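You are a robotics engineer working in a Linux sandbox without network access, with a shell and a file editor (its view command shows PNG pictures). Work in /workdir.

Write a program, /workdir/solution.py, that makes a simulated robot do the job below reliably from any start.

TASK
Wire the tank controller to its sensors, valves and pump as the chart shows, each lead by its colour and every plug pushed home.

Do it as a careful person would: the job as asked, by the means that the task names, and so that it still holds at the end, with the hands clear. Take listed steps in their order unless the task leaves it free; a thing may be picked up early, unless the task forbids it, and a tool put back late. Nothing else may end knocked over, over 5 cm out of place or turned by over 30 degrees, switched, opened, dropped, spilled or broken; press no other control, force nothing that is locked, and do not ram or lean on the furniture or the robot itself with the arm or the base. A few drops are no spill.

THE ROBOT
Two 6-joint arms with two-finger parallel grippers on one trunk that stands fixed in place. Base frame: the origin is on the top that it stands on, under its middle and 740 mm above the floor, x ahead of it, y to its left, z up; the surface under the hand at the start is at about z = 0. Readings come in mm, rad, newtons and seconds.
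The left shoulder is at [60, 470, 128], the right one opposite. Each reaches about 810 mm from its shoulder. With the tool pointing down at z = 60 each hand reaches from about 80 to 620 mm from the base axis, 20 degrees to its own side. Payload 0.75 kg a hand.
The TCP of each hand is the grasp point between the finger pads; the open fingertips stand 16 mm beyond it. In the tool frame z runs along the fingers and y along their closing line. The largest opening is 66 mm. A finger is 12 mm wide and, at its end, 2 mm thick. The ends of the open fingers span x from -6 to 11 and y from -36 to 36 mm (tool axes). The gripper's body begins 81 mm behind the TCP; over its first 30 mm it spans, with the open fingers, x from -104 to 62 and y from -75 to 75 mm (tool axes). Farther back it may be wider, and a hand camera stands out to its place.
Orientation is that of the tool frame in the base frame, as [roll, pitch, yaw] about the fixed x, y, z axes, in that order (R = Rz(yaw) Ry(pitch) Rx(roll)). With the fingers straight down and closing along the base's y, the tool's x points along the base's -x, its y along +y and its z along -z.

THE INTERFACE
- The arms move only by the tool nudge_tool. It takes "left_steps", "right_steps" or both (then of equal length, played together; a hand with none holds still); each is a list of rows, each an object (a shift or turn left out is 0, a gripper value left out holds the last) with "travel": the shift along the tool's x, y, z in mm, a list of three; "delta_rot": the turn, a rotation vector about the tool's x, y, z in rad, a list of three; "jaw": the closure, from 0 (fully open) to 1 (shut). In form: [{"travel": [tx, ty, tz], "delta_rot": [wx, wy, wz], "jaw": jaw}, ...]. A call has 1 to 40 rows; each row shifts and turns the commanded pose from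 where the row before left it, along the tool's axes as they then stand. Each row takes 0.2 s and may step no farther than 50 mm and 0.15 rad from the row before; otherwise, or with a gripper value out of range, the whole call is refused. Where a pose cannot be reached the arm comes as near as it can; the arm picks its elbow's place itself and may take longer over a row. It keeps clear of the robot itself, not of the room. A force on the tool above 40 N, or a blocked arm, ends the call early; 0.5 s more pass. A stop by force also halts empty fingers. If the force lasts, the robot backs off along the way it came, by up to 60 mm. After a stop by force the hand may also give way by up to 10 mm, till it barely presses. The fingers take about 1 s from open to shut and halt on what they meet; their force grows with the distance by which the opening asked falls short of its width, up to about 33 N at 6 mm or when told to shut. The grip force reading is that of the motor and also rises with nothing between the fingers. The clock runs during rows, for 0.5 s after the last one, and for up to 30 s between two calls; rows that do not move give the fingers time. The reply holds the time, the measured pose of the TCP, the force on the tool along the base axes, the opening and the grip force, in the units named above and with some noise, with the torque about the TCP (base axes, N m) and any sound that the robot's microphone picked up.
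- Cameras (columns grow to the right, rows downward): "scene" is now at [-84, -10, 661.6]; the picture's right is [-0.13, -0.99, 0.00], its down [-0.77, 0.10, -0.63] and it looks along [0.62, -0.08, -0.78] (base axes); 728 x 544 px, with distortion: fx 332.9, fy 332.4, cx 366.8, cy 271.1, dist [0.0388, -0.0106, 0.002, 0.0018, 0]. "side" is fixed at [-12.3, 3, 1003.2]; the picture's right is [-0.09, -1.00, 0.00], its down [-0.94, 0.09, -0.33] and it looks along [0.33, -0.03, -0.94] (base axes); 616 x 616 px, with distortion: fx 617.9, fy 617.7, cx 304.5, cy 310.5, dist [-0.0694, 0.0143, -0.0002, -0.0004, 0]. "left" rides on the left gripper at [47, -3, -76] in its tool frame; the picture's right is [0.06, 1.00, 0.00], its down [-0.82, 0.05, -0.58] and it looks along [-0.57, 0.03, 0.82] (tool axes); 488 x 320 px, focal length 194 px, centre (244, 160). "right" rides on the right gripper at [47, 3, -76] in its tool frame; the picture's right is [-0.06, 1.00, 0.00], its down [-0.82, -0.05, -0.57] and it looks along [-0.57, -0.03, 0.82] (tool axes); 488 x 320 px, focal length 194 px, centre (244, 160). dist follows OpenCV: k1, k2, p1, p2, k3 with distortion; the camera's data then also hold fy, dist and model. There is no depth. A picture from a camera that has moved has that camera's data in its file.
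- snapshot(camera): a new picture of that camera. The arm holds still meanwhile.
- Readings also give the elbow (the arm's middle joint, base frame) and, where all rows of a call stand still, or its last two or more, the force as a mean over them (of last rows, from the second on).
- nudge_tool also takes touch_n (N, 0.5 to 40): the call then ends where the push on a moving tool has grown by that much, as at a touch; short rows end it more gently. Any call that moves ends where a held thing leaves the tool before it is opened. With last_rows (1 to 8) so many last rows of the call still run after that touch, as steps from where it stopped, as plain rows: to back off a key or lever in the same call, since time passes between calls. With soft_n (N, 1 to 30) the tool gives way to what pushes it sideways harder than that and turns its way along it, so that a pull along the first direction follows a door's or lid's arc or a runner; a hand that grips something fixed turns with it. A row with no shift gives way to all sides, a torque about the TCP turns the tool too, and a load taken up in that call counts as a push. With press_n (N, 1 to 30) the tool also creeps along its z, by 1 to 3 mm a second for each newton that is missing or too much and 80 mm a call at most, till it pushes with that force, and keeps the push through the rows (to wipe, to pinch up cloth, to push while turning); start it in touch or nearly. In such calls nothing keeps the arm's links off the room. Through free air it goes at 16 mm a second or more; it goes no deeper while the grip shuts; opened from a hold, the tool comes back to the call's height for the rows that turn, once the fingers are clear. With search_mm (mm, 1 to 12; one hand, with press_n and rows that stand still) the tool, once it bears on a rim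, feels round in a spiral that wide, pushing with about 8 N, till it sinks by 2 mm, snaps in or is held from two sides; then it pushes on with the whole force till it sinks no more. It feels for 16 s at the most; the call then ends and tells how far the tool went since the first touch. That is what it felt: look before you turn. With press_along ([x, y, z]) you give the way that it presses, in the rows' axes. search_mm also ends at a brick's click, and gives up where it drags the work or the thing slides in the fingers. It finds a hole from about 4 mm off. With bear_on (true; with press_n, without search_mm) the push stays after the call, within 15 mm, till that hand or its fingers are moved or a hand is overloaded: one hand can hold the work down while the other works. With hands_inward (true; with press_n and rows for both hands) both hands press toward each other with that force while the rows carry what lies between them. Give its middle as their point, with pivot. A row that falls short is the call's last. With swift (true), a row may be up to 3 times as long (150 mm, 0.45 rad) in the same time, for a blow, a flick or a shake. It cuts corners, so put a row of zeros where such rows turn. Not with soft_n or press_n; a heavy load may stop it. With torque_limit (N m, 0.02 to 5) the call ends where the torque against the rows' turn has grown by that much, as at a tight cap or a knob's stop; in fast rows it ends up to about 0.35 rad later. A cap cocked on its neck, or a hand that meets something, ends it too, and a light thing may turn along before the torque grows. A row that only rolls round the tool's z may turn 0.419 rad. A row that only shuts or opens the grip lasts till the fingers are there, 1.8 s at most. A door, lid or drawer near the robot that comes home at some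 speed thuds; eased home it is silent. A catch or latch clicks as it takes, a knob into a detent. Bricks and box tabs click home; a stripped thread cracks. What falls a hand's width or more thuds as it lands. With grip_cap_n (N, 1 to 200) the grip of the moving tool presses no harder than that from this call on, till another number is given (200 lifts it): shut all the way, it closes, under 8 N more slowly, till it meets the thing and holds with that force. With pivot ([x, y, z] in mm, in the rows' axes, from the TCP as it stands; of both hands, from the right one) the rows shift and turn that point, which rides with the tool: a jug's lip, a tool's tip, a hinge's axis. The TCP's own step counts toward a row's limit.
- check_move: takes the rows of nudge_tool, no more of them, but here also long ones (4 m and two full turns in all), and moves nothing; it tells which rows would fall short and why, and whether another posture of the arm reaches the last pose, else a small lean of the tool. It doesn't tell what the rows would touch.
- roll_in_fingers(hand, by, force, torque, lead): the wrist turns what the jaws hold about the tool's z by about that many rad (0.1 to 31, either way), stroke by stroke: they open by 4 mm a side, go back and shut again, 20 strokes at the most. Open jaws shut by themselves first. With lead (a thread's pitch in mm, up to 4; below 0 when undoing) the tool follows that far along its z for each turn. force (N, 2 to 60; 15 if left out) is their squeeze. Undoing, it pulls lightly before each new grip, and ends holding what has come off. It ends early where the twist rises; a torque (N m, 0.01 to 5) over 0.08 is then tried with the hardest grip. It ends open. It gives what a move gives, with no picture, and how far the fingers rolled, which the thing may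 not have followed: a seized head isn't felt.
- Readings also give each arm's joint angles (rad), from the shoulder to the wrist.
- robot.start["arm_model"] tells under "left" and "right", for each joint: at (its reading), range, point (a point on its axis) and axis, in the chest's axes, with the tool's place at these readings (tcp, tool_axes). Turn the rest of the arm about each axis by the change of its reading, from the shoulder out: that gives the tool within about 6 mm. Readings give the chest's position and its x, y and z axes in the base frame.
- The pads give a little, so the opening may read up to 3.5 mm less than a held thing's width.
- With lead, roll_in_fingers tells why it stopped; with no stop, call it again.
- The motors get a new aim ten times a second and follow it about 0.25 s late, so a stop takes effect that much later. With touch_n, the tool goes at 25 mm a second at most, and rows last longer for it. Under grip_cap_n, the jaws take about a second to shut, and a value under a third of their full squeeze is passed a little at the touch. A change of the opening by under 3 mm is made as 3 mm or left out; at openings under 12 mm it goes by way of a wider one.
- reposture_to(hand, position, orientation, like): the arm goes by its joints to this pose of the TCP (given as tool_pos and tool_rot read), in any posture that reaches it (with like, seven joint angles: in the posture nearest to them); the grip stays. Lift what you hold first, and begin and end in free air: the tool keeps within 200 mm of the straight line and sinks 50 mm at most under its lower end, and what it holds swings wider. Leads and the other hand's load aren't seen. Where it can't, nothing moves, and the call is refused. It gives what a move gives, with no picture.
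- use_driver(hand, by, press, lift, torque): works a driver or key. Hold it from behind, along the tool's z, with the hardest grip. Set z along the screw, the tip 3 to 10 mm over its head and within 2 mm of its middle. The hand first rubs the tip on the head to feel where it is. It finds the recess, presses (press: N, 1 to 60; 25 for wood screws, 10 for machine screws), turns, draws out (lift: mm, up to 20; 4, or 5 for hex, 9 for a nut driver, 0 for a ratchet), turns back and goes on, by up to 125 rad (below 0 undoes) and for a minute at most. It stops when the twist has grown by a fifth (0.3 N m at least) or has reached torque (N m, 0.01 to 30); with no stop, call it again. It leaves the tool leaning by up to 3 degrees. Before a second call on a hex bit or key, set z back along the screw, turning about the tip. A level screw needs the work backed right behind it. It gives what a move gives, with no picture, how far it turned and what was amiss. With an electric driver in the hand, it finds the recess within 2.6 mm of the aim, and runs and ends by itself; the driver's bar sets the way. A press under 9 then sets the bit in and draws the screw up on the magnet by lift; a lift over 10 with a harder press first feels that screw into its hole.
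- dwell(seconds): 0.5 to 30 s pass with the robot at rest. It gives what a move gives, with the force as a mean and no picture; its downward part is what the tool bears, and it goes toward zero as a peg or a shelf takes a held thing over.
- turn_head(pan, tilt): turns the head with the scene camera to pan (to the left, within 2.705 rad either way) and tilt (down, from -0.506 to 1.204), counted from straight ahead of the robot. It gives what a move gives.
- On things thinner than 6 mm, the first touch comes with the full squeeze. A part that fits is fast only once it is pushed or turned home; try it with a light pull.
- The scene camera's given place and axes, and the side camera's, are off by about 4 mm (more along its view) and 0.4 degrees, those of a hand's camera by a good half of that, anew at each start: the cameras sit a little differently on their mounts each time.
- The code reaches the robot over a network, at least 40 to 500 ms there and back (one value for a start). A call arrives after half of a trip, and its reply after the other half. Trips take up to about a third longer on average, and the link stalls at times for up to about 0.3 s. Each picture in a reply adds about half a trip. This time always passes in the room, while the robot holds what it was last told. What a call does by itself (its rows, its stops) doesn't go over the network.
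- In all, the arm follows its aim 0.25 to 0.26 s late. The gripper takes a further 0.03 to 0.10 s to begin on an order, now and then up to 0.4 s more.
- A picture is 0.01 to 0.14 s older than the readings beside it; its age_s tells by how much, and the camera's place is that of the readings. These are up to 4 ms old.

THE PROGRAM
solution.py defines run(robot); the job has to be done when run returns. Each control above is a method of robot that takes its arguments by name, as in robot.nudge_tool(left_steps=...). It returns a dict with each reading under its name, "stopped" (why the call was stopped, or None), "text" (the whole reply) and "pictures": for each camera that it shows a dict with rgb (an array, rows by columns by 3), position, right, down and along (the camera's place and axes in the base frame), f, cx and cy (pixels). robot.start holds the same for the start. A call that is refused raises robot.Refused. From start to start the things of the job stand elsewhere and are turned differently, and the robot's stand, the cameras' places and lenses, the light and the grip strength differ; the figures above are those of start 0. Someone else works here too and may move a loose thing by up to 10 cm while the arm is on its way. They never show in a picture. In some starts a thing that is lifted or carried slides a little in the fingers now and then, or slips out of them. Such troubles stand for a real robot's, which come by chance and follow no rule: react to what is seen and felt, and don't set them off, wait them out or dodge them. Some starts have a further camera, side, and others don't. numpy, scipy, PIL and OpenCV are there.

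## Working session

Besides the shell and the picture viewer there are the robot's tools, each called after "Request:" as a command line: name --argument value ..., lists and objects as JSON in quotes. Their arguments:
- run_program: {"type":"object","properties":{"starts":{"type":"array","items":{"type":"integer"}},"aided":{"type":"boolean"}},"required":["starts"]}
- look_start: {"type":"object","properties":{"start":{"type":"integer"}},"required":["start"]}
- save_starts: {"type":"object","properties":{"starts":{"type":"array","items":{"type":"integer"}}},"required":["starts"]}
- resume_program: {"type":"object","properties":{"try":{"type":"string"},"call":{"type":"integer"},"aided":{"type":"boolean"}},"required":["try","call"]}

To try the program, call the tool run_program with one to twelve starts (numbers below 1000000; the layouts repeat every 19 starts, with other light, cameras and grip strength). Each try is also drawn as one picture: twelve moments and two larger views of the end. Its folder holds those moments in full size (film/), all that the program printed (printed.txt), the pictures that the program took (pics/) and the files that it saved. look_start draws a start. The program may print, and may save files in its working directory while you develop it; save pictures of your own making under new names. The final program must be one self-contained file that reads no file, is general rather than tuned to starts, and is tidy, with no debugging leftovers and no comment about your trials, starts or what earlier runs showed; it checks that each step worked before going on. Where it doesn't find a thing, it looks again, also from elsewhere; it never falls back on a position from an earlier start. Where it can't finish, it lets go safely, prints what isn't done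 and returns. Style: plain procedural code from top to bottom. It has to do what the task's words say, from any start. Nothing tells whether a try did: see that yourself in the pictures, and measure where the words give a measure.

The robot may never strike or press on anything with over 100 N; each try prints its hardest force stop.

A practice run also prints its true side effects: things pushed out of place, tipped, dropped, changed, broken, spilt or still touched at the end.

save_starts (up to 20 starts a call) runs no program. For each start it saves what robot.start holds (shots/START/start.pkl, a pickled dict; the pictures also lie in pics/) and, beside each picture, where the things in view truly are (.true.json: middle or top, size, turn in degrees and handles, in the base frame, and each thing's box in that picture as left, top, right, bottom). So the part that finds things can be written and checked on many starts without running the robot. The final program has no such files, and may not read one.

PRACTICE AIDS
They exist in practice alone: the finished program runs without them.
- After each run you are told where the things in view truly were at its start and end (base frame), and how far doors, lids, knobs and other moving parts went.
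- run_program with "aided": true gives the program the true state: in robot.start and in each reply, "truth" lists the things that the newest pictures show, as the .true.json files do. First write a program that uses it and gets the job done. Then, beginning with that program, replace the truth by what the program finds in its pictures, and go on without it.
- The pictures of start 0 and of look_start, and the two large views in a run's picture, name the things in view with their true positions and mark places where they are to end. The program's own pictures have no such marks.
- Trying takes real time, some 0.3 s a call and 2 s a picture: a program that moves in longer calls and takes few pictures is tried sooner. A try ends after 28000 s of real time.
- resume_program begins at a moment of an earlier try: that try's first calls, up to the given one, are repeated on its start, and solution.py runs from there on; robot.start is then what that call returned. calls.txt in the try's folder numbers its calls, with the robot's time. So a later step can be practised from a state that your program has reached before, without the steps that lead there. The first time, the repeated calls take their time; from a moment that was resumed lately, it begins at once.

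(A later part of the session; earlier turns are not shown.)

```bash
cd /workdir; cat src/a_base.py; cat src/g_insert.py; cat ed.py; cat build.py
```

```text
"""Wires the tank controller to its devices as the chart shows.

Lengths are in mm, angles in rad, forces in N. Once the equipment is found, places are in the bench
frame: origin on the mat under the middle port, x into the front faces, y along the row, z up.
A pose is a position and a matrix whose columns are the axes.
"""
from contextlib import suppress
from itertools import product
from types import SimpleNamespace as Record

import cv2
import numpy as np
from scipy.ndimage import distance_transform_edt, map_coordinates
from scipy.optimize import least_squares, linear_sum_assignment
from scipy.spatial.transform import Rotation

X, Y, Z = np.eye(3)


class Trouble(Exception):
    """A step did not work out."""


class HemmedIn(Trouble):
    """A plug cannot be taken where it lies; cover is the colour of a lead that lies over it."""

    def __init__(self, text, cover=None):
        super().__init__(text)
        self.cover = cover


# ---------------------------------------------------------------- geometry

FINGERS_DOWN = np.diag([-1.0, 1.0, -1.0])


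def unit(v):
    return v / np.linalg.norm(v, axis=-1, keepdims=True)


def wrap(angle):
    return (angle + np.pi) % (2 * np.pi) - np.pi


def turn(vector):
    """Rotation matrix of a rotation vector."""
    return cv2.Rodrigues(np.asarray(vector, float))[0]


def turn_vector(matrix):
    return Rotation.from_matrix(matrix).as_rotvec()


def tool_axes(heading, lean, roll=0.0):
    """Fingers down with the tool's -x toward heading, leaning back and rolled about that heading."""
    return turn(Z * heading) @ turn(X * roll) @ turn(-Y * lean) @ FINGERS_DOWN


def tool_angles(axes):
    heading, roll, pitch = Rotation.from_matrix(axes @ FINGERS_DOWN).as_euler("ZXY")
    return np.array([heading, -pitch, roll])


def grid(xs, ys, zs, step=16):
    """Points that fill a box."""
    return np.array(list(product(*(np.linspace(a, b, int((b - a) / step) + 2) for a, b in (xs, ys, zs)))))


def shifted(pose, shift):
    return pose[0] + shift, pose[1]


def to_bench(place, pose):
    """A pose of the base frame in the bench frame, whose x, y and heading are place."""
    back = turn(-Z * place[2])
    return back @ (pose[0] - [place[0], place[1], 0]), back @ pose[1]


def to_base(place, pose):
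    forth = turn(Z * place[2])
    return forth @ pose[0] + [place[0], place[1], 0], forth @ pose[1]


# ---------------------------------------------------------------- arm model

JOINTS = [0, 1, 3, 4, 5, 6]
HAND_BODY = np.concatenate([grid((-27, 27), (-76, 76), (-111, -69)), grid((-116, -30), (-45, 45), (-140, -88)),
                            grid((30, 62), (-25, 25), (-100, -68))])
SHOULDER_RADIUS, TRUNK_RADIUS = 106.0, 35.0

# What the calibration finds for each arm, and how far each value may be off at first.
JOINT_ERROR, CAMERA_SHIFT, CAMERA_TURN, BENCH, DEVICES = (slice(0, 6), slice(6, 9), slice(9, 12), slice(12, 15),
                                                          slice(15, 20))
SPREAD = np.r_[[0.035] * 6, [2.4] * 3, [0.004] * 3, 5, 5, 0.02, [8] * 5]


def make_arm(start, name, seated):
    model = start["arm_model"][name]
    chest = np.array(start["chest position"]).round()
    arm = Record(name=name, side=1 if name == "left" else -1, zero=np.array(model["at"])[JOINTS],
                 limits=np.array(model["range"])[JOINTS], points=np.array(model["point"])[JOINTS] + chest,
                 axes=unit(np.array(model["axis"])[JOINTS]), tcp=np.array(model["tcp"]) + chest,
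                 tool=Rotation.from_matrix(np.array(model["tool_axes"]).T).as_matrix(),
                 fit=np.zeros(len(SPREAD)), first_fit=None, views=[], seated=seated,
                 command=None, way=np.zeros(6), drag=np.zeros((2, 6)), parked=False, holding=None, picked_at=None,
                 stopped=None, snapped=False)
    note_readings(arm, start)
    camera = make_camera(start["pictures"][name])
    position, axes = arm.read
    arm.mount = (axes.T @ (camera.position - position), axes.T @ camera.axes)
    return arm


def note_readings(arm, reply):
    arm.read = (np.array(reply[arm.name + "_tool_pos"], float),
                Rotation.from_euler("xyz", reply[arm.name + "_tool_rot"]).as_matrix())
    arm.joints = inverse(arm, arm.read, np.array(reply[arm.name + "_joint angles"])[JOINTS])[0]
    arm.opening = reply[arm.name + "_grip_width"]
    arm.force = np.array(reply[arm.name + "_force"])


def forward(arm, joints):
    """TCP position, tool axes and Jacobian in the base frame at these joint angles."""
    rotation, shift = np.eye(3), np.zeros(3)
    axes, points = np.empty((6, 3)), np.empty((6, 3))
    for j in range(6):
        axes[j], points[j] = rotation @ arm.axes[j], rotation @ arm.points[j] + shift
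        rotation = rotation @ turn(arm.axes[j] * (joints[j] - arm.zero[j]))
        shift = points[j] - rotation @ arm.points[j]
    position = rotation @ arm.tcp + shift
    return position, rotation @ arm.tool, np.vstack([np.cross(axes, position - points).T, axes.T])


def inverse(arm, pose, joints):
    """Joint angles for a pose of the base frame, searched from the given ones, and whether they reach it."""
    joints = np.array(joints, float)
    for _ in range(25):
        position, axes, jacobian = forward(arm, joints)
        step = np.linalg.solve(jacobian, np.r_[pose[0] - position, turn_vector(pose[1] @ axes.T)])
        size = np.abs(step).max()
        joints += step * min(1.0, 0.35 / max(size, 1e-9))
        if size < 1e-3:
            return joints, True
    return joints, False


def true_pose(arm, joints=None, fit=None):
    """Where the tool truly is in the bench frame when the joints read like this."""
    joints = arm.joints if joints is None else joints
    fit = arm.fit if fit is None else fit
    return to_bench(fit[BENCH], forward(arm, joints + fit[JOINT_ERROR])[:2])


def bearing(arm, pose):
    """The direction from the arm's shoulder to its wrist, with the tool at this pose of the base frame."""
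    wrist = pose[0] - np.linalg.norm(arm.points[4] - arm.tcp) * pose[1][:, 2] - arm.points[0]
    return np.arctan2(wrist[1], wrist[0])


def body_gap(arm, pose):
    """How far the hand is from the arm's shoulder and the trunk, at this pose of the base frame."""
    points = pose[0] + HAND_BODY @ pose[1].T
    return min(np.linalg.norm(points - arm.points[0], axis=1).min() - SHOULDER_RADIUS,
               np.linalg.norm(points[:, :2], axis=1).min() - TRUNK_RADIUS)


def posture(arm, pose, near=None, bend=0.5, tilt=0.25, gap=8.0):
    """The joint readings that put the tool at a pose, or None if it is out of easy reach."""
    pose = to_base(arm.fit[BENCH], pose)
    if body_gap(arm, pose) < gap:
        return None
    if near is None:
        around = bearing(arm, pose)
        near = np.array([around * arm.axes[0, 2], 0.1, 1.7, 0, 1.3,
                         wrap(tool_angles(pose[1])[0] - around) * np.sign(arm.axes[5, 2])])
    joints, reached = inverse(arm, pose, near + arm.fit[JOINT_ERROR])
    joints -= arm.fit[JOINT_ERROR]
    inside = (joints > arm.limits[:, 0] + 0.05).all() and (joints < arm.limits[:, 1] - 0.05).all()
    return joints if reached and inside and joints[2] > bend and joints[4] > tilt else None


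# ---------------------------------------------------------------- cameras

def make_camera(picture):
    axes = Rotation.from_matrix(np.array([picture["right"], picture["down"], picture["along"]]).T).as_matrix()
    return Record(position=np.array(picture["position"], float), axes=axes, rgb=np.asarray(picture["rgb"]),
                  focal=np.array([picture["f"], picture.get("fy", picture["f"])]),
                  centre=np.array([picture["cx"], picture["cy"]]), dist=picture.get("dist"))


def placed(camera, position, axes):
    return Record(**{**vars(camera), "position": position, "axes": axes})


def nudged(camera, change):
    """The camera shifted by change[:3] and turned by change[3:6]."""
    return placed(camera, camera.position + change[:3], turn(change[3:6]) @ camera.axes)


def in_tool(arm, camera, fit=None):
    """A hand camera in its tool frame."""
    fit = arm.fit if fit is None else fit
    return placed(camera, arm.mount[0] + fit[CAMERA_SHIFT], turn(fit[CAMERA_TURN]) @ arm.mount[1])


def on_hand(arm, camera, fit=None):
    """A hand camera at its true place."""
    position, axes = true_pose(arm, camera.joints, fit)
    camera = in_tool(arm, camera, fit)
    return placed(camera, position + axes @ camera.position, axes @ camera.axes)


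def project(camera, points):
    local = (points - camera.position) @ camera.axes
    flat = local[..., :2] / np.maximum(local[..., 2:], 1.0)
    if camera.dist is not None:
        k1, k2, p1, p2, k3 = camera.dist
        x, y = np.clip(flat[..., 0], -1.6, 1.6), np.clip(flat[..., 1], -1.6, 1.6)
        r = x * x + y * y
        gain = 1 + r * (k1 + r * (k2 + r * k3))
        flat = np.stack([x * gain + 2 * p1 * x * y + p2 * (r + 2 * x * x),
                         y * gain + p1 * (r + 2 * y * y) + 2 * p2 * x * y], -1)
    return flat * camera.focal + camera.centre


def rectify(camera, image, origin, across, down, size):
    """The image on a plane: pixel (column, row) shows origin + column * across + row * down."""
    columns, rows = np.meshgrid(np.arange(size[0]), np.arange(size[1]))
    pixels = project(camera, origin + columns[..., None] * across + rows[..., None] * down)
    return cv2.remap(image, pixels.astype(np.float32), None, cv2.INTER_LINEAR)


def sample(image, pixels):
    return map_coordinates(image, [pixels[..., 1], pixels[..., 0]], order=1, cval=0.0)


def finger_corners(opening, side):
    """Corners of one finger in the tool frame, from the tip up."""
    return np.array([[x, side * (opening / 2 + y), z]
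                     for z, xs, ys in ((16, (-4, 9), (0, 2)), (-38, (-23, 25), (4, 24)), (-55, (-30, 30), (5, 27)))
                     for x in xs for y in ys], float)


def free_of_fingers(arm, camera, margin=5):
    """1 where the fingers do not hide the view."""
    mask = np.ones(camera.rgb.shape[:2], np.uint8)
    for side in (1, -1):
        outline = project(in_tool(arm, camera), finger_corners(camera.opening, side))
        cv2.fillConvexPoly(mask, cv2.convexHull(outline.astype(np.int32)), 0)
    return cv2.erode(mask, np.ones((2 * margin + 1,) * 2), borderValue=0).astype(np.float32)


# ---------------------------------------------------------------- pushing a plug home

HOME_DEPTH = 8.3


def socket_place(arm, socket):
    return np.array([0, socket_places(arm.fit)[socket], SOCKET_HEIGHT])


def pin_pose(hold, place, roll, depth):
    """The tool's pose with the held plug square to the socket at this place, and its pin so far past the face."""
    axes = tool_axes(0, np.arctan2(hold.axis[2], -hold.axis[0]), roll)
    axes = turn(np.cross(axes @ hold.axis, X)) @ axes
    return place + depth * X - axes @ pin_end(hold), axes


def plan_insertion(arm, hold, socket):
    """The roll about the plug's axis with which the arm can push it home, or None."""
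    place = socket_place(arm, socket)
    toward = np.sign(place[1] + arm.fit[BENCH][1] - arm.points[0, 1])
    if hold.axis[0] > -0.8:
        return None
    for roll, bend in ((0, 0.9), (0.15, 0.9), (0.3, 0.8), (0.42, 0.6)):
        home = pin_pose(hold, place, toward * roll, HOME_DEPTH)
        if (all(posture(arm, shifted(home, -back * X), bend=bend) is not None for back in (0, 42))
                and clearance(arm, [home], hand_points(22))[0] > 1.5):
            return toward * roll
    return None


def socket_in_view(arm, picture, socket, plug):
    """Where the arm has to aim for the socket, going by a picture taken close to it with this plug in the way."""
    camera = on_hand(arm, picture)
    mask = free_of_fingers(arm, picture, 2) * beside_plug(camera, plug)
    match = match_edges(camera, mask, arm.fit, [socket], 6, np.array([1.2] * 3 + [0.004] * 3))
    place = socket_place(arm, socket)
    seen = camera.position + turn(-match.change[3:]) @ (place - camera.position - match.change[:3])
    log('  socket', (seen - place).round(1), len(match.pixels), round(match.share, 2))  #DBG
    return seen if match.share > 0.6 and len(match.pixels) > 15 else place


def pin_depth(arm, place):
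    return (pin_end(held_plug(arm)) - place)[0]


def press(job, arm, start, end, forces):
    """Push along x with these forces in turn, while the joints go from start to end.

    The joints are soft, so each is commanded ahead by its share of the load over its stiffness.
    """
    give = forward(arm, start)[2][:3].T @ (turn(Z * arm.fit[BENCH][2]) @ X) / STIFFNESS
    lead = lead_of(arm, start, arm.way)
    send(job, arm, [start + min(force / 20, 1) * (end - start) + lead + force * give for force in forces])


def push_home(job, arm, place, roll):
    """Push lightly; if the pin goes in, push ever harder until the plug snaps, and once more to seat it fully.

    Tells whether the pin went in.
    """
    def rep(tag):  #DBG
        log('   ', tag, pin_end(held_plug(arm)) - place, 'F', arm.force, 'w', arm.opening, 'SNAP' * arm.snapped)  #DBG
    start, end = arm.joints, trace(arm, [pin_pose(arm.holding, place, roll, HOME_DEPTH)])
    if end is None:
        raise Trouble("the " + arm.name + " arm cannot push the plug home")
    rep('entry')  #DBG
    press(job, arm, start, end[0], [4, 8, 10])
    rep('10N')  #DBG
    entered = arm.snapped or pin_depth(arm, place) > 1.4
    for force, depth in ((18, 0.2), (24, 1.4), (29, 2.4), (34, 2.4)):
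        if not arm.snapped and not depth < pin_depth(arm, place) < HOME_DEPTH + 2:
            break
        pulse = [0.6 * force, 0.8 * force, force, force, force, 0.6 * force, 8]
        press(job, arm, start, end[0], pulse)
        rep('push %d' % force)  #DBG
        if arm.snapped:
            press(job, arm, start, end[0], pulse)
            rep('push %d' % force)  #DBG
            break
    send(job, arm, [arm.joints + lead_of(arm, arm.joints, 0 * arm.way)])
    return entered


def insert(job, arm, colour, socket):
    """Carry the held plug to the socket, push it home and let go."""
    place, roll = socket_place(arm, socket), plan_insertion(arm, arm.holding, socket)
    travel(job, arm, shifted(pin_pose(arm.holding, place, roll, -26), 28 * Z), height=75)
    arm.snapped = jammed = False
    for attempt in range(5):
        move(job, arm, pin_pose(arm.holding, place, roll, -32 if attempt % 2 else -24), step=10)
        if arm.opening < 4:
            raise Trouble("the " + colour + " plug slipped out")
        picture = hand_picture(job, arm)
        record('hold', arm=arm.name, camera=picture, fit=arm.fit.copy(), colour=colour, socket=socket, holding=arm.holding)  #DBG
        hold = plug_in_hand(arm, picture)
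        if hold is None and attempt == 0:
            continue
        arm.holding = hold or arm.holding
        place, roll = socket_in_view(arm, picture, socket, held_plug(arm)), plan_insertion(arm, arm.holding, socket)
        if roll is None:
            raise Trouble("the " + colour + " plug has shifted in the fingers")
        if jammed:
            # A cable may hang before the socket: come down close to the face to push it out of the way.
            for depth, rise in ((-40, 0), (-40, 28), (-5, 28), (-5, -9)):
                move(job, arm, shifted(pin_pose(arm.holding, place, roll, depth), rise * Z), step=10)
        move(job, arm, pin_pose(arm.holding, place, roll, -9), step=6)
        before = pin_pose(arm.holding, place, roll, -3.5)
        move(job, arm, before, step=3)
        settle(job, arm, before, pin_end(arm.holding), [2, 0.7, 0.8])
        move(job, arm, pin_pose(arm.holding, place, roll, 1.5), step=2.5, free=False)
        jammed = push_home(job, arm, place, roll)
        record('home' if arm.snapped else 'miss', arm=arm.name, camera=hand_picture(job, arm), fit=arm.fit.copy(), colour=colour, socket=socket, holding=arm.holding, place=place)  #DBG
        if arm.snapped:
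            job.seated[socket] = colour
            let_go(job, arm, 22)
            return
        log('  MISS')  #DBG
    move(job, arm, pin_pose(arm.holding, place, roll, -24), step=10)
    raise Trouble("the " + colour + " plug does not go into its socket")


def look_at_socket(job, arm, colour, socket):
    """The socket's place and how far its plug stands out beyond home, or None if the plug isn't there."""
    place, roll = socket_place(arm, socket), plan_insertion(arm, USUAL_HOLD, socket)
    found = None
    for distance, back in ((50, 0), (60, 25)):
        above = backed_off(pin_pose(USUAL_HOLD, place, roll, HOME_DEPTH - back), distance)
        travel(job, arm, above, 50, height=0 if true_pose(arm)[0][2] < 130 else 130, rest=1)
        camera, images = look_down(job, arm, place - 70 * X)
        plug = Record(centre=place + (HOME_DEPTH - PIN_END) * X, axis=X)
        seen = socket_in_view(arm, camera, socket, plug)
        plug.centre += seen - place
        record('check', arm=arm.name, camera=camera, fit=arm.fit.copy(), colour=colour, socket=socket, plug=plug)  #DBG
        if colour_shares(camera, images, plug)[colour] < 0.2:
            continue
        fitted = search_plug(camera, plug, np.mgrid[-8:2.1:0.5, -1:1.1:0.5, 0:1].reshape(3, -1).T, [0 * Z])
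        fitted = fit_plug(camera, fitted, np.array([3, 0.7, 0.1, 0.01, 0.02, 0.02]))
        log('  check', colour, socket, fitted.centre - plug.centre, round(fitted.score, 2), round(colour_shares(camera, images, plug)[colour], 2))  #DBG
        if fitted.score > 0.55:
            return seen, (plug.centre - fitted.centre)[0]
        found = seen, 0.0
    return found


def push_again(job, arm, socket, place, out):
    """Take hold of a plug that stands out of its socket and push it home."""
    roll = plan_insertion(arm, USUAL_HOLD, socket)
    plug = Record(centre=place + (HOME_DEPTH - PIN_END - out) * X, axis=X)
    close_on(job, arm, pin_pose(USUAL_HOLD, place, roll, HOME_DEPTH - out), 24, plug)
    arm.snapped = False
    try:
        push_home(job, arm, place, roll)
    finally:
        let_go(job, arm, 22)
def sub(f,a,b):
    f='/workdir/'+f; s=open(f).read(); assert s.count(a)==1,(f,a,s.count(a)); open(f,'w').write(s.replace(a,b))
def between(f,a,b,new):
    f='/workdir/'+f; s=open(f).read(); i=s.index(a); j=s.index(b,i) if b else len(s); open(f,'w').write(s[:i]+new+s[j:])
import glob,sys
src=''.join(open(f).read() for f in sorted(glob.glob('/workdir/src/*.py')))
if len(sys.argv)>1 and sys.argv[1]=='final':
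    src=''.join(l for l in src.splitlines(True) if not l.rstrip().endswith('#DBG'))
else:
    src+='''

import pickle,traceback,time
np.set_printoptions(precision=1,suppress=True,linewidth=200)
REC=[]; ST=dict(t=0,truth=None); OUT=open('log.txt','w')
def log(*a): print('%6.1f'%ST['t'],*a,file=OUT,flush=True)
def record(kind,**k):
    if 'camera' in k: k['camera']=Record(**{n:v for n,v in vars(k['camera']).items() if n!='images'}); k['truth']=ST['truth']
    REC.append(dict(kind=kind,t=ST['t'],**k))
class Proxy:
    def __init__(s,r): s.r=r; s.start=r.start; s.Refused=r.Refused
    def __getattr__(s,n):
        def call(**k):
            r=getattr(s.r,n)(**k); ST['t']=r.get('time_s',ST['t'])
            if r.get('truth'): ST['truth']=r['truth']
            if ST['t']>CAP: raise TimeoutError('dev cap')
            x=[l for l in r.get('text','').split('\\n') if l and not l.startswith(('left_','right_','chest','head ','time','stop')) and 'joints allow' not in l]
            if x and n!='snapshot': log('   TEXT',x)
            return r
        return call
real_run=run
def run(robot):
    try: real_run(Proxy(robot))
    except Exception: log(traceback.format_exc()); print('EXCEPTION',traceback.format_exc()[-300:])
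    finally: pickle.dump(dict(rec=REC,start={k:v for k,v in robot.start.items()}),open('rec.pkl','wb'))
'''
    src+='CAP=%s\n'%(sys.argv[1] if len(sys.argv)>1 else 700)
    if len(sys.argv)>2:
        import pickle,base64,zlib
        exec(open('/workdir/lib.py').read().replace('for f in','for f in'))
        D=pickle.load(open('/workdir/runs/%s/rec.pkl'%sys.argv[2],'rb')); T=float(sys.argv[3]); R=D['rec']
        sc=[r for r in R if r['kind']=='scene' and r['t']<T+1][-1]
        st={k:v for k,v in D['start'].items() if k not in('truth','text')}
        st['pictures']={h:{**st['pictures'][h],'rgb':np.zeros((2,2,3))} for h in('left','right')}
        blob=dict(start=st,fits={r['arm']:r['fit'] for r in R if r['kind']=='fit'},seated=sc['seated'],bench=sc['bench'])
        src+='BLOB=%r\n'%base64.b64encode(pickle.dumps(blob,2))
        src+='''
def real_run(robot):
    import base64
    B=pickle.loads(base64.b64decode(BLOB)); seated=B['seated']
    job=Record(robot=robot,arms=[make_arm(B['start'],n,seated) for n in('left','right')],bench=B['bench'],head=None,names={},seated=seated)
    for a in job.arms: a.fit=B['fits'][a.name]; note_readings(a,robot.dwell(seconds=.5))
    wires=[Record(colour=c,port=p,device=d) for p,(c,d) in enumerate((('green',7),('blue',5),('red',8),('yellow',6),('white',9)))]
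    %s
'''%(sys.argv[4] if len(sys.argv)>4 else 'print(wire_up(job,wires))')
open('/workdir/solution.py','w').write(src)
print(len(src.splitlines()),'lines')
```

```bash
cd /workdir; cat src/c_leads.py; cat summ2.py; ls runs | tail -15
```

```text
# ---------------------------------------------------------------- seeing the leads
# A plug is the middle of its barrel and the direction of its pin; its parts are measured from there.

BARREL_END, BARREL_RADIUS = 9.35, 7.47
BOOT_END, BOOT_RADIUS = -17.8, 4.0
COLLAR_END, COLLAR_RADIUS = 18.5, 7.4
PIN_END = 27.2
CABLE_RADIUS = 2.5

# Logarithm of red, green and blue against the mat, less its mean.
TINTS = {"red": [0.75, -0.38, -0.37], "green": [-0.25, 0.31, -0.06], "blue": [-0.44, -0.08, 0.52],
         "yellow": [0.56, 0.25, -0.81], "white": [0.08, -0.07, -0.01]}


def contrast(camera, mask, centre, size):
    """Logarithm of the picture over the colour of the mat around centre."""
    points = np.r_[min(centre[0], -size / 2), centre[1], 0] + size / 20 * np.mgrid[-20:21, -20:21, 0:1].reshape(3, -1).T
    pixels = project(camera, points[points[:, 0] < -10])
    seen = nearest(camera.rgb, pixels[sample(mask, pixels) > 0.99])
    mat = np.median(seen if len(seen) > 20 else camera.rgb[mask > 0], axis=0)
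    return np.log((camera.rgb + 8.0) / (mat + 8.0)).astype(np.float32)


def likeness(contrast, colour):
    """From 0 to 1, how much each pixel looks like a lead of this colour."""
    tint, brightness = np.array(TINTS[colour], np.float32), contrast.mean(-1)
    hue = contrast - brightness[..., None]
    if colour == "white":
        pale = np.clip(2 - np.linalg.norm(hue - tint, axis=-1) / 0.08, 0, 1)
        return np.clip((brightness - 0.06) / 0.27, 0, 1) * pale
    along = hue @ tint / (tint @ tint)
    aside = np.linalg.norm(hue - along[..., None] * tint, axis=-1) / np.linalg.norm(tint)
    return np.clip((along - 1.5 * aside) / 0.7, 0, 1)


def colour_images(camera, mask, centre, size):
    """For every lead's colour, how much each pixel looks like it."""
    shades = contrast(camera, mask, centre, size)
    return {colour: likeness(shades, colour) * mask for colour in TINTS}


def other_leads(images, colour):
    return np.max([image for name, image in images.items() if name != colour], 0)


def patch(along, across, weight):
    points = list(product(along, across))
    return [(u, v, weight / len(points)) for u, v in points]


# Where a plug shows its colour (weights above 0) and where it doesn't.
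PLUG_PATTERN = np.array(patch((-8, -4, 0, 4, 9), (-5.5, 0, 5.5), 0.7) + patch((-13, -17), (-2, 2), 0.12)
                        + patch((-23, -27, -31, -35), (0,), 0.18) + patch((-7, 1, 9), (-12, 12), -0.35)
                        + patch((-16, -21, -26), (-7.5, 7.5), -0.35) + patch((15, 18), (-4, 0, 4), -0.12)
                        + patch((24, 30, 36), (-3, 0, 3), -0.25))


CABLE_PATTERN = np.array(patch((-12, -6, 0, 6, 12), (0,), 1.0) + patch((-8, 0, 8), (-8, 8), -1.0))
FINGER_PATTERN = np.array(patch(range(-10, 11, 5), range(-15, 16, 3), 1.0))


def pattern_scores(camera, image, pattern, centres, headings):
    """How well a level pattern fits the image at each centre and heading."""
    turned = np.array([(pattern * [1, 1, 0]) @ turn(Z * heading).T for heading in headings])
    return sample(image, project(camera, centres[:, None, None] + turned)) @ pattern[:, 2]


def best_plug(camera, image, around, reach, step, headings):
    """The level plug near a point that fits the colour image best."""
    count = int(reach / step)
    centres = around + step * np.mgrid[-count:count + 1, -count:count + 1, 0:1].reshape(3, -1).T
    scores = pattern_scores(camera, image, PLUG_PATTERN, centres, headings)
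    place, heading = np.unravel_index(scores.argmax(), scores.shape)
    return Record(centre=centres[place], axis=turn(Z * headings[heading]) @ X, score=scores.max())


def heading_of(plug):
    return np.arctan2(plug.axis[1], plug.axis[0])


def find_plugs(camera, image, low, high, height, count=4):
    """Plugs lying at this height between two corners, the clearest first."""
    size = ((np.array(high) - low) / 2).astype(int)
    origin = np.r_[low, height]
    top = rectify(camera, image, origin, 2 * X, 2 * Y, size)
    thick = cv2.GaussianBlur(top, (0, 0), 2.2) - 0.7 * cv2.GaussianBlur(top, (0, 0), 7)
    plugs = []
    while len(plugs) < count and thick.max() > 0.22:
        row, column = np.unravel_index(thick.argmax(), thick.shape)
        cv2.circle(thick, (int(column), int(row)), 9, 0, -1)
        plug = best_plug(camera, image, origin + [2 * column, 2 * row, 0], 7.5, 2.5, np.radians(np.arange(0, 360, 12)))
        plugs.append(best_plug(camera, image, plug.centre, 2, 1, heading_of(plug) + np.radians(np.arange(-9, 10, 3))))
    plugs.sort(key=lambda plug: -plug.score)
    return [plug for k, plug in enumerate(plugs)
            if all(np.linalg.norm(plug.centre - other.centre) > 14 for other in plugs[:k])]


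def find_stretches(camera, images, colour, low, high):
    """Places between two corners where a lead's cable lies; one that scores over 0.3 has room for the fingers."""
    centres = np.mgrid[low[0]:high[0]:2, low[1]:high[1]:2, CABLE_RADIUS:CABLE_RADIUS + 1].reshape(3, -1).T
    centres = centres[sample(images[colour], project(camera, centres)) > 0.3]
    headings = np.radians(np.arange(0, 180, 10))
    others = (other_leads(images, colour) > 0.35).astype(np.float32)
    cable = pattern_scores(camera, images[colour], CABLE_PATTERN, centres, headings)
    scores = cable - 9 * pattern_scores(camera, others, FINGER_PATTERN, centres, headings)
    return [Record(centre=centre, axis=turn(Z * headings[score.argmax()]) @ X, score=score.max())
            for centre, score, clear in zip(centres, scores, cable) if clear.max() > 0.3]


def pin_end(plug):
    return plug.centre + PIN_END * plug.axis


def beside_plug(camera, plug):
    """1 where the picture shows anything but this plug."""
    ring = [unit(np.cross(plug.axis, Z)) * np.cos(a) + Z * np.sin(a) for a in np.arange(8) * np.pi / 4]
    body = np.array([plug.centre + along * plug.axis + radius * way for way in ring
                     for along, radius in ((BOOT_END - 4, 5), (-BARREL_END, 8.5), (COLLAR_END, 8.5), (PIN_END, 3))])
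    mask = np.ones(camera.rgb.shape[:2], np.float32)
    return cv2.fillConvexPoly(mask, cv2.convexHull(project(camera, body).round().astype(np.int32)), 0)


def changed(plug, change):
    return Record(centre=plug.centre + change[:3], axis=turn(change[3:]) @ plug.axis)


def outline_spots(camera, plug):
    """Spots on a plug's visible edges: place along it, radius, angle from the camera's side, and 1 for a rim."""
    spots = []
    for start, end, radius, count in ((BOOT_END, -BARREL_END - 3, BOOT_RADIUS, 3), (-BARREL_END, BARREL_END, BARREL_RADIUS, 7),
                                      (BARREL_END, COLLAR_END, COLLAR_RADIUS, 3)):
        spots += product(np.linspace(start + 1.5, end - 1.5, count), [radius], (-90, 90), [0])
    near, far = np.linspace(-60, 60, 9), (-135, -120, -105, 105, 120, 135)
    sight = unit(camera.position - plug.centre) @ plug.axis
    spots += product([BARREL_END], [BARREL_RADIUS], near, [1])
    spots += product([COLLAR_END], [COLLAR_RADIUS], near, [1])
    spots += product([-BARREL_END], [BARREL_RADIUS], near, [1])
    spots += product([BOOT_END], [BOOT_RADIUS], near[::2], [1])
    if sight < -0.35:
        spots += product([-BARREL_END], [BARREL_RADIUS], far, [1])
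        spots += product([BOOT_END], [BOOT_RADIUS], (-130, -110, 110, 130), [1])
    return np.array(spots)


def outline(camera, plug, spots):
    """Points of the edges in space, with the directions across and along them."""
    along, radius, angle, rim = spots.T[..., None]
    sight = camera.position - plug.centre
    sight -= (sight @ plug.axis) * plug.axis
    angle = np.where(rim, np.radians(angle), np.sign(angle) * np.arccos(radius / np.linalg.norm(sight)))
    outward = np.cos(angle) * unit(sight) + np.sin(angle) * np.cross(plug.axis, unit(sight))
    return (plug.centre + along * plug.axis + radius * outward, np.where(rim, plug.axis, outward),
            np.where(rim, np.cross(plug.axis, outward), plug.axis))


def tones(camera):
    return cv2.GaussianBlur(np.sqrt(camera.rgb / np.float32(np.percentile(camera.rgb, 95))), (0, 0), 0.6)


def search_plug(camera, plug, shifts, turns):
    """Of all these shifts and turns of a plug, the one whose edges fit the picture best, and how well."""
    image = cv2.GaussianBlur(tones(camera), (0, 0), 0.6)
    slope = np.stack([cv2.Sobel(image, -1, 1, 0), cv2.Sobel(image, -1, 0, 1)], -1)
    products = np.stack([(slope[..., i] * slope[..., j]).sum(2) for i, j in ((0, 0), (0, 1), (1, 1))], -1)
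    total = products[..., :1] + products[..., 2:]
    grain = np.dstack([products[..., 0] - products[..., 2], 2 * products[..., 1]]) / (total + 0.04)
    spots = outline_spots(camera, plug)
    best = Record(score=-np.inf)
    for spin in turns:
        points, across, along = outline(camera, changed(plug, np.r_[0, 0, 0, spin]), spots)
        x, y = picture_normals(camera, points, across, along)[1].T
        scores = agreement(grain, project(camera, points + shifts[:, None]), np.c_[x * x - y * y, 2 * x * y]) / len(spots)
        if scores.max() > best.score:
            best = Record(**vars(changed(plug, np.r_[shifts[scores.argmax()], spin])), score=scores.max())
    return best


def fit_plug(camera, plug, spread):
    """The plug moved onto its edges in the picture by about spread at most; scored by the share of them found."""
    spots, image, change = outline_spots(camera, plug), tones(camera), np.zeros(6)
    for reach in (2, 1.5, 1.25):
        pixels, normals = picture_normals(camera, *outline(camera, changed(plug, change), spots))
        found, steepness = find_steps(image, pixels, normals, reach)
        weights = np.clip(steepness / 0.04 - 0.25, 0, 1) / 0.35

        def misfit(change):
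            apart = project(camera, outline(camera, changed(plug, change), spots)[0]) - found
            return np.r_[(apart * normals).sum(1) * weights, change / spread]

        result = least_squares(misfit, change, loss="soft_l1", x_scale=spread, ftol=1e-4)
        change = result.x
    fitted = changed(plug, change)
    fitted.score = np.mean((weights > 0.5) & (np.abs(result.fun[:-6]) < 0.7 * weights))
    fitted.dbg = spots, found, normals, weights  #DBG
    return fitted


def colour_shares(camera, images, plug, start=BOOT_END + 2, end=COLLAR_END):
    """The share of a plug's near side, between two places along it, that shows each colour."""
    along, across = np.array(list(product(np.arange(max(start, BOOT_END), min(end, COLLAR_END), 1.0), (-0.5, 0, 0.5)))).T
    side = unit(np.cross(plug.axis, camera.position - plug.centre))
    outward = across[:, None] * side + 0.85 * np.cross(side, plug.axis)
    radius = np.where(along < -BARREL_END, BOOT_RADIUS, BARREL_RADIUS)
    pixels = project(camera, plug.centre + along[:, None] * plug.axis + radius[:, None] * outward)
    off_bright_collar = along < BARREL_END - 2
    return {colour: np.mean((nearest(image, pixels) > 0.5) & (off_bright_collar | (colour != "white")))
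            for colour, image in images.items()}


def cover_of(camera, images, plug, colour, along):
    """The colour of another lead that lies across a plug where the fingers take it, or None."""
    shares = {**colour_shares(camera, images, plug, along - 9, along + 9), colour: 0}
    return max(shares, key=shares.get) if max(shares.values()) > 0.09 else None


def cables_beside(arm, picture):
    """For each side of the held plug, whether the picture shows a cable right behind the fingertips."""
    camera, hold = in_tool(arm, picture), arm.holding
    free = cv2.erode(free_of_fingers(arm, picture, 1) * beside_plug(camera, hold), np.ones((5, 5)))
    cv2.line(free, *(project(camera, hold.centre - back * hold.axis).astype(int).tolist() for back in (10, 45)), 0, 22)
    image = cv2.GaussianBlur(np.log(picture.rgb + np.float32(8)), (0, 0), 1.4)
    steepness = (np.dstack([cv2.Sobel(image, -1, 1, 0), cv2.Sobel(image, -1, 0, 1)]) ** 2).sum(2)
    edges = free * steepness / (steepness + 0.25)
    zones = [cv2.convexHull(project(camera, grid((4, 28), side, (12, 20))).astype(np.int32)) for side in ((-12, 0), (0, 12))]
    return np.array([(cv2.fillConvexPoly(np.zeros_like(edges), zone, 1) * edges).sum() > 125 for zone in zones])
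# only the eventful lines of summ.py
import subprocess,sys,re
out=subprocess.run(['python3','summ.py']+sys.argv[1:],capture_output=True,text=True).stdout
for l in out.splitlines():
    if l.startswith('==') or re.search(r'TROUBLE|MISS|LAY|FREE|STOPf|thud|DROP|TRACE|reach',l) or (' che ' in l and len(l)>14):
        l=re.sub(r' h\d+/\.\d+| s\d e\(.*?\)|the | plug','',l); print(l[:260])
018_start8
018_start9
019_start10
020_start10
020_start13
020_start15
020_start17
020_start18
020_start19
020_start20
020_start23
020_start24
020_start26
020_start27
020_start31
```

```bash
cd /workdir; python3 summ2.py 020; grep -n -i -E "PARK|STOPPED|PULL|FREE" runs/020_start31/log.txt | cut -c1-220
```

```text
== 020_start10
 248 blu 5: w13.3 TROUBLE(there is no room to lay plug down) LAY
 277 blu 5: w13.3 TROUBLE(there is no room to lay plug down) LAY
 305 blu 5: w13.3 TROUBLE(there is no room to lay plug down) LAY
 332 blu 5: FREE blue left [-64. 354. 2.5] [ -0. -60. 0.] -32. STOPf PULL [-64. 354. 2.5] [ -0. -60. 0.] 15.9
 354 blu 5: w13.3 TROUBLE(there is no room to lay plug down) LAY
 381 blu 5: w13.3 TROUBLE(there is no room to lay plug down) LAY
 410 blu 5: w13.3 TROUBLE(there is no room to lay plug down) LAY
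 436 blu 5: w13.3 TROUBLE(there is no room to lay plug down) LAY
 464 blu 5: FREE blue left [-62. 214. 2.5] [ 0. 180. 0.] -12.7 STOPf PULL [-62. 214. 2.5] [ 0. 180. 0.] 12.2
 485 blu 5: w13.3 TROUBLE(there is no room to lay plug down) LAY
 514 blu 5: w13.7 TROUBLE(there is no room to lay plug down) LAY
 542 blu 5: w13.3 TROUBLE(there is no room to lay plug down) LAY
 658 red 2: w13.7 TROUBLE(a cable came up with red) LAY
 685 red 2: w14.1 TROUBLE(red was not taken by its barrel alone) LAY
 711 red 2: w13.7 TROUBLE(a cable came up with red) LAY
 749 red 2: FREE red left [-114. -60. 2.5] [-34.4 -83.1 0. ] - PULL [-114. -60. 2.5] [-34.4 -83.1 0. ] 2.2
 938 blu 5: TROUBLE(neither hand can get at plug)
 938 blu 5: FREE blue left [-204. 166. 2.5] [ -0. -60. 0.] -6. PULL [-202. 166. 2.5] [ -0. -60. 0.] 3.0
 965 blu 5: TROUBLE(neither hand can get at plug)
 965 blu 5: FREE blue left [-216. 132. 2.5] [ -49.7 -120.1 0.  PULL [-214. 132. 2.5] [ -49.7 -120.1 0. ] 2.6
 991 blu 5: w13.3 TROUBLE(there is no room to lay plug down) LAY
1016 blu 5: FREE blue left [-254. 80. 2.5] [-23. -55.4 0. ] -4 PULL [-254. 80. 2.5] [-23. -55.4 0. ] 2.2
1038 blu 5: w13.3 TROUBLE(there is no room to lay plug down) LAY
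1064 blu 5: w13.3 TROUBLE(there is no room to lay plug down) LAY
1090 blu 5: w13.3 TROUBLE(there is no room to lay plug down) LAY
1116 blu 5: w13.3 TROUBLE(there is no room to lay plug down) LAY
1143 blu 5: FREE blue left [-290. 38. 2.5] [ 23. -55.4 0. ] -4 PULL [-290. 38. 2.5] [ 23. -55.4 0. ] 1.9
1165 blu 5: w13.3 TROUBLE(there is no room to lay plug down) LAY
1250 blu 5: w14.4 TROUBLE(a cable came up with blue) LAY
1289 blu 5: TRACE
== 020_start13
 201 red 2: w13.8 TROUBLE(a cable came up with red) LAY
 233 red 2: w13.5 10>-1.5 MISS 10>4.2 18>7.8* 18>7.8*
 422 yel 3: w14.1 h-8/.75 TROUBLE(a cable came up with yellow) LAY
 459 yel 3: w15.7 TROUBLE(yellow was not taken by its barrel alone) LAY
== 020_start15
 228 red 8: w14.9 TROUBLE(red was not taken by its barrel alone) LAY
 378 yel 3: w0.0 TROUBLE(yellow was missed) DROP 0.0
 399 yel 3: w13.5 TROUBLE(a cable came up with yellow) LAY
 512 blu 1: w13.9 TROUBLE(a cable came up with blue) LAY
== 020_start17
  99 whi 4: w13.3 10>-2.2 MISS 10>2.2 18>3.8 STOPb 24>7.8* STOPb 24>7.8*
 147 red 8: w14.0 TROUBLE(a cable came up with red) LAY
== 020_start18
 267 gre 7: w15.8 TROUBLE(green was not taken by its barrel alone) LAY
 447 yel 3: w13.9 TROUBLE(a cable came up with yellow) LAY
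 578 blu 1: w13.5 STOPf TROUBLE(left arm met something) DROP 0.0
== 020_start19
== 020_start20
 137 whi 9: w13.6 TROUBLE(white has shifted in fingers) LAY
 171 whi 9: w13.6 10>-1.4 MISS 10>2.8 18>7.5* 18>7.5*
== 020_start23
 145 whi 9: w13.6 10>-1.8 MISS 10>1.8 18>6.7* 18>6.7*
== 020_start24
 181 gre 0: w13.4 TROUBLE(a cable came up with green) LAY
 287 red 2: w13.4 10>-0.9 MISS 10>2.6 18>3.7 STOPb 24>8.2* STOPb 24>8.3*
== 020_start26
  67 whi 9: w13.4 h-11/.64 h-8/.62 10>2.1 18>10.3 MISS 10>10.8 MISS 10>9.6 18>11.0 MISS 10>12.1 MISS TROUBLE(white does not go into its socket) LAY
 165 whi 9: w13.4 h-2/.76 LAY
 192 whi 9: w13.4 h-2/.82 LAY
 215 whi 9: w13.4 h-3/.72 LAY
 237 whi 9: w13.4 h-1/.76 LAY
 262 whi 9: w13.6 h-1/.74 TROUBLE(white has shifted in fingers) LAY
 293 whi 9: w13.4 LAY
 352 whi 4: w13.6 TROUBLE(a cable came up with white) LAY
 493 gre 7: w13.9 TROUBLE(a cable came up with green) LAY
 523 gre 7: w13.6 TROUBLE(a cable came up with green) LAY
 553 gre 7: w13.6 TROUBLE(a cable came up with green) LAY
 583 gre 7: FREE green left [-128. 152. 2.5] [-23. 55.4 0. ] 1 PULL [-130. 152. 2.5] [-23. 55.4 0. ] 13.6
== 020_start27
== 020_start31
  66 yel 6: TROUBLE(fingers cannot get at yellow)
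  81 yel 6: FREE yellow right [ -50. -156. 2.5] [-120.1 -49.7  PULL [ -54. -174. 2.5] [-120.1 -49.7 0. ] 3.0
 105 yel 6: w13.5 TROUBLE(a cable came up with yellow) LAY
 356 gre 0: TROUBLE(neither hand can get at plug)
 356 gre 0: FREE green left [-84. -30. 2.5] [ -49.7 -120.1 0.  PULL [-90. -30. 2.5] [ -49.7 -120.1 0. ] 1.4 PARK TROUBLE STOPf PARK TROUBLE PARK TROUBLE
 400 gre 0: FREE green right [-128. -122. 2.5] [ -0. -60. 0.]  PULL [-150. -122. 2.5] [ -0. -60. 0.] 0.0
 424 gre 0: w12.7 TROUBLE(a cable came up with green) LAY
 457 gre 0: FREE green right [-148. -152. 2.5] [ 68.9 -166.3 0 PULL [-160. -180. 2.5] [ 68.9 -166.3 0. ] 0.3 STOPf PARK TROUBLE
30:  81.8   FREE yellow right [ -50.  -156.     2.5] [-120.1  -49.7    0. ] -5.2
34:  92.8   PULL [ -54.  -174.     2.5] [-120.1  -49.7    0. ] 3.0
132: 303.3 STOPPED stopped in row 5 (right hand): the arm was blocked; the commanded pose is now the measured one
157: 356.3   FREE green left [-84.  -30.    2.5] [ -49.7 -120.1    0. ] 5.1
161: 370.0   PULL [-90.  -30.    2.5] [ -49.7 -120.1    0. ] 1.4
162: 383.3 PARK TROUBLE
163: 386.4 STOPPED stopped in row 7 (left hand): the force on the tool passed its limit at 40 N (the readings are from after the stop); the commanded pose is now the measured one
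164: 386.4 PARK TROUBLE
165: 389.2 PARK TROUBLE
170: 400.5   FREE green right [-128.  -122.     2.5] [ -0. -60.   0.] -1.9
174: 411.3   PULL [-150.  -122.     2.5] [ -0. -60.   0.] 0.0
193: 457.2   FREE green right [-148.  -152.     2.5] [  68.9 -166.3    0. ] -5.0
196: 467.9   PULL [-160.  -180.     2.5] [  68.9 -166.3    0. ] 0.3
197: 477.7 STOPPED stopped in row 10 (right hand): the force on the tool passed its limit at 49 N (the readings are from after the stop); the commanded pose is now the measured one
198: 477.7 PARK TROUBLE
```

```bash
cd /workdir; grep -n -E "connect|seen|grasp|holding|in hand|lay down|TROUBLE" runs/020_start26/log.txt | awk '/connect white/{f=1} f' | head -70 | cut -c1-200
```

```text
25:  67.0 connect white 9 [(array([ -60., -148.,    7.]), -87, np.float64(0.85)), (array([-33., 339.,   7.]), 84, np.float64(0.81))]
26:  67.0   grasp {'lean': 0.26, 'roll': 0.15, 'along': 0.0, 'opening': 28.0, 'floor': 0.0, 'flip': 0.0, 'cost': 1.0} None
27:  72.8   seen white [ -62.6 -145.    10.7] -92.8 rough 0.86 fit 0.81 tilt 1.2 [-0.6  5.5  3.3]
28:  72.8   grasp {'lean': 0.26, 'roll': 0.15, 'along': 0.0, 'opening': 28.0, 'floor': 3.5, 'flip': 0.0, 'cost': 5.0} None
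29:  74.6   seen white [ -62.4 -143.9   10.8] -93.2 rough 0.63 fit 0.78 tilt -0.3 [-0.8  5.   0. ]
30:  74.6   grasp {'lean': 0.26, 'roll': 0.15, 'along': 0.0, 'opening': 28.0, 'floor': 3.5, 'flip': 0.0, 'cost': 5.0} None
33:  80.0   holding 13.4 [ 2.6  0.  12.1] 15.2
34:  80.0   in hand [ 3.1  0.4 13.8] lean 15.4 yaw -0.3 score 0.39 0.68 tip [-23.2   0.2  21. ]
35:  80.0   in hand [ 2.9  0.2 14. ] lean 15.1 yaw -0.8 score 0.41 0.74 tip [-23.3  -0.2  21.1]
37:  88.3   in hand [ 3.6  0.5 13.6] lean 5.8 yaw -1.9 score 0.39 0.54 tip [-23.4  -0.4  16.4]
38:  88.3   in hand [ 3.1  0.4 14.4] lean -11.0 yaw -2.1 score 0.46 0.64 tip [-23.6  -0.5   9.3]
39:  89.9   in hand [ 3.7  0.6 13.2] lean 7.3 yaw -1.7 score 0.42 0.51 tip [-23.2  -0.2  16.7]
40:  89.9   in hand [ 4.1  0.5 13. ] lean -8.5 yaw -2.0 score 0.49 0.62 tip [-22.8  -0.5   9. ]
47: 100.6   in hand [ 1.1  0.7 18.9] lean 13.9 yaw -0.4 score 0.34 0.47 tip [-25.3   0.5  25.5]
48: 100.6   in hand [ 5.1  0.3 22.2] lean 38.9 yaw -1.1 score 0.43 0.56 tip [-16.1  -0.2  39.2]
57: 117.2   in hand [ 1.6  0.2 17.8] lean 11.0 yaw -0.9 score 0.36 0.41 tip [-25.1  -0.3  22.9]
58: 117.2   in hand [ 5.   0.4 22.9] lean 35.5 yaw 0.2 score 0.46 0.56 tip [-17.2   0.5  38.6]
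67: 134.6   in hand [ 0.9  0.1 18.1] lean 15.0 yaw -1.0 score 0.33 0.47 tip [-25.4  -0.4  25.2]
68: 134.6   in hand [ 3.8  0.3 22.9] lean 34.0 yaw 0.2 score 0.43 0.51 tip [-18.8   0.4  38.1]
75: 149.4 TROUBLE the white plug does not go into its socket
76: 149.4   lay down [-100 -110] -1.626313554155088
77: 165.0 connect white 9 [(array([-34.,  93.,   7.]), 54, np.float64(0.82)), (array([ -76., -120.,    7.]), -57, np.float64(0.78))]
78: 165.0   grasp {'lean': 0.26, 'roll': 0.0, 'along': 0.0, 'opening': 28.0, 'floor': 0.0, 'flip': 0.0, 'cost': 0.0} None
79: 169.3   seen white [ -80.9 -116.6   12.9] -64.9 rough 0.90 fit 0.75 tilt -1.3 [-1.4  4.9  5.4]
80: 169.3   grasp {'lean': 0.26, 'roll': 0.0, 'along': 0.0, 'opening': 28.0, 'floor': 0.0, 'flip': 0.0, 'cost': 2.4} None
81: 171.1   seen white [ -81.2 -114.4   13.8] -65.6 rough 0.46 fit 0.60 tilt -2.0 [-1.4 15.1  1. ]
82: 171.1   grasp {'lean': 0.26, 'roll': 0.0, 'along': 3.0, 'opening': 28.0, 'floor': 0.0, 'flip': 0.0, 'cost': 3.9} None
86: 177.2   holding 13.4 [5.5 0.  7.2] 17.0
87: 177.2   in hand [5.9 0.4 8.2] lean 3.9 yaw 0.3 score 0.29 0.56 tip [-21.3   0.5  10.1]
88: 177.2   in hand [5.4 0.4 9.6] lean -2.2 yaw 0.4 score 0.46 0.76 tip [-21.8   0.6   8.6]
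92: 181.6   lay down [-130 -110] -0.9948376736367677
93: 192.8 connect white 9 [(array([-36.,  88.,   7.]), 45, np.float64(0.83)), (array([-117., -116.,    7.]), -45, np.float64(0.8))]
94: 192.8   grasp {'lean': 0.26, 'roll': 0.0, 'along': 0.0, 'opening': 28.0, 'floor': 0.0, 'flip': 0.0, 'cost': 0.0} None
95: 197.0   seen white [-121.5 -112.6   12.7] -48.6 rough 0.96 fit 0.71 tilt -0.0 [-1.5  3.9  5.2]
96: 197.0   grasp {'lean': 0.26, 'roll': 0.0, 'along': 0.0, 'opening': 28.0, 'floor': 0.0, 'flip': 0.0, 'cost': 0.0} None
97: 198.9   seen white [-122.4 -110.9   13.7] -48.7 rough 0.58 fit 0.62 tilt -0.7 [ 1.1 -0.4  1. ]
98: 198.9   grasp {'lean': 0.26, 'roll': 0.0, 'along': 0.0, 'opening': 28.0, 'floor': 0.0, 'flip': 0.0, 'cost': 0.0} None
101: 204.1   holding 13.4 [1.7 0.  8.3] 15.6
102: 204.1   in hand [ 0.9  0.4 12.4] lean 1.9 yaw 0.0 score 0.34 0.66 tip [-26.3   0.4  13.3]
103: 204.1   in hand [1.6 0.3 9.1] lean -2.0 yaw -0.3 score 0.51 0.82 tip [-25.5   0.2   8.1]
104: 204.1   lay down [-130 -100] -0.785398163397449
105: 215.3 connect white 9 [(array([-36.,  89.,   7.]), 45, np.float64(0.85)), (array([-124.,  -98.,    7.]), -39, np.float64(0.77))]
106: 215.3   grasp {'lean': 0.26, 'roll': 0.0, 'along': -4.0, 'opening': 28.0, 'floor': 0.0, 'flip': 0.0, 'cost': 0.7} None
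107: 219.4   seen white [-126.   -97.3   13. ] -40.1 rough 0.95 fit 0.71 tilt 0.2 [-3.5  4.7  5.5]
108: 219.4   grasp {'lean': 0.26, 'roll': 0.0, 'along': -4.0, 'opening': 28.0, 'floor': 0.0, 'flip': 0.0, 'cost': 0.7} None
109: 221.2   seen white [-127.4  -95.7   14. ] -40.7 rough 0.00 fit 0.65 tilt -0.5 [-1.4  1.6  1.1]
110: 221.2   grasp {'lean': 0.26, 'roll': 0.0, 'along': -4.0, 'opening': 28.0, 'floor': 0.0, 'flip': 0.0, 'cost': 0.7} None
113: 226.4   holding 13.4 [-0.4 -0.   9.9] 15.3
114: 226.4   in hand [-0.6  0.4 18. ] lean 19.8 yaw -0.1 score 0.30 0.54 tip [-26.2   0.3  27.3]
115: 226.4   in hand [-1.4  0.3 12.4] lean -3.7 yaw -0.4 score 0.39 0.72 tip [-28.5   0.1  10.6]
116: 226.4   lay down [-130 -100] -0.6806784082777887
117: 237.8 connect white 9 [(array([-37.,  88.,   7.]), 42, np.float64(0.84)), (array([-125., -104.,    7.]), -39, np.float64(0.8))]
118: 237.8   grasp {'lean': 0.26, 'roll': 0.0, 'along': 0.0, 'opening': 21.0, 'floor': 0.0, 'flip': 0.0, 'cost': 0.8} None
119: 242.0   seen white [-131.7 -101.7   12.8] -43.8 rough 0.98 fit 0.65 tilt 0.9 [-2.7  3.8  5.4]
120: 242.0   grasp {'lean': 0.26, 'roll': 0.0, 'along': 0.0, 'opening': 21.0, 'floor': 0.0, 'flip': 0.0, 'cost': 0.8} None
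121: 243.8   seen white [-132.9 -100.1   14.2] -45.0 rough 0.50 fit 0.63 tilt 1.4 [-0.2  1.5  1.4]
122: 243.8   grasp {'lean': 0.26, 'roll': 0.0, 'along': 0.0, 'opening': 21.0, 'floor': 0.0, 'flip': 0.0, 'cost': 0.8} None
127: 250.9   holding 13.4 [3.3 0.  7.2] 13.2
128: 250.9   in hand [3.2 0.4 9.3] lean -1.5 yaw -0.4 score 0.39 0.76 tip [-24.    0.2   8.6]
129: 250.9   lay down [-130 -100] -0.6806784082777887
130: 262.5 connect white 9 [(array([-38.,  88.,   7.]), 42, np.float64(0.85)), (array([-126., -105.,    7.]), -42, np.float64(0.79))]
131: 262.5   grasp {'lean': 0.26, 'roll': 0.0, 'along': -4.0, 'opening': 21.0, 'floor': 0.0, 'flip': 0.0, 'cost': 1.5} None
132: 266.6   seen white [-131.1 -102.6   12.3] -45.8 rough 0.95 fit 0.71 tilt 0.4 [-2.6  3.4  4.8]
133: 266.6   grasp {'lean': 0.26, 'roll': 0.0, 'along': -4.0, 'opening': 21.0, 'floor': 0.0, 'flip': 0.0, 'cost': 1.5} None
134: 268.4   seen white [-132.1 -101.3   13.3] -46.5 rough 0.00 fit 0.63 tilt 0.3 [-1.   1.4  1. ]
135: 268.4   grasp {'lean': 0.26, 'roll': 0.0, 'along': -4.0, 'opening': 21.0, 'floor': 0.0, 'flip': 0.0, 'cost': 1.5} None
139: 274.5   holding 13.6 [-1.6 -0.   9.6] 14.2
140: 274.5   in hand [-2.   0.3 14.5] lean 2.8 yaw 0.8 score 0.33 0.60 tip [-29.1   0.7  15.8]
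141: 274.5   in hand [ 0.2  0.1 16.2] lean 17.7 yaw 0.3 score 0.40 0.51 tip [-25.7   0.2  24.5]
142: 280.1   in hand [-1.1  0.4 10.4] lean -1.8 yaw 0.4 score 0.45 0.74 tip [-28.2   0.6   9.5]
```

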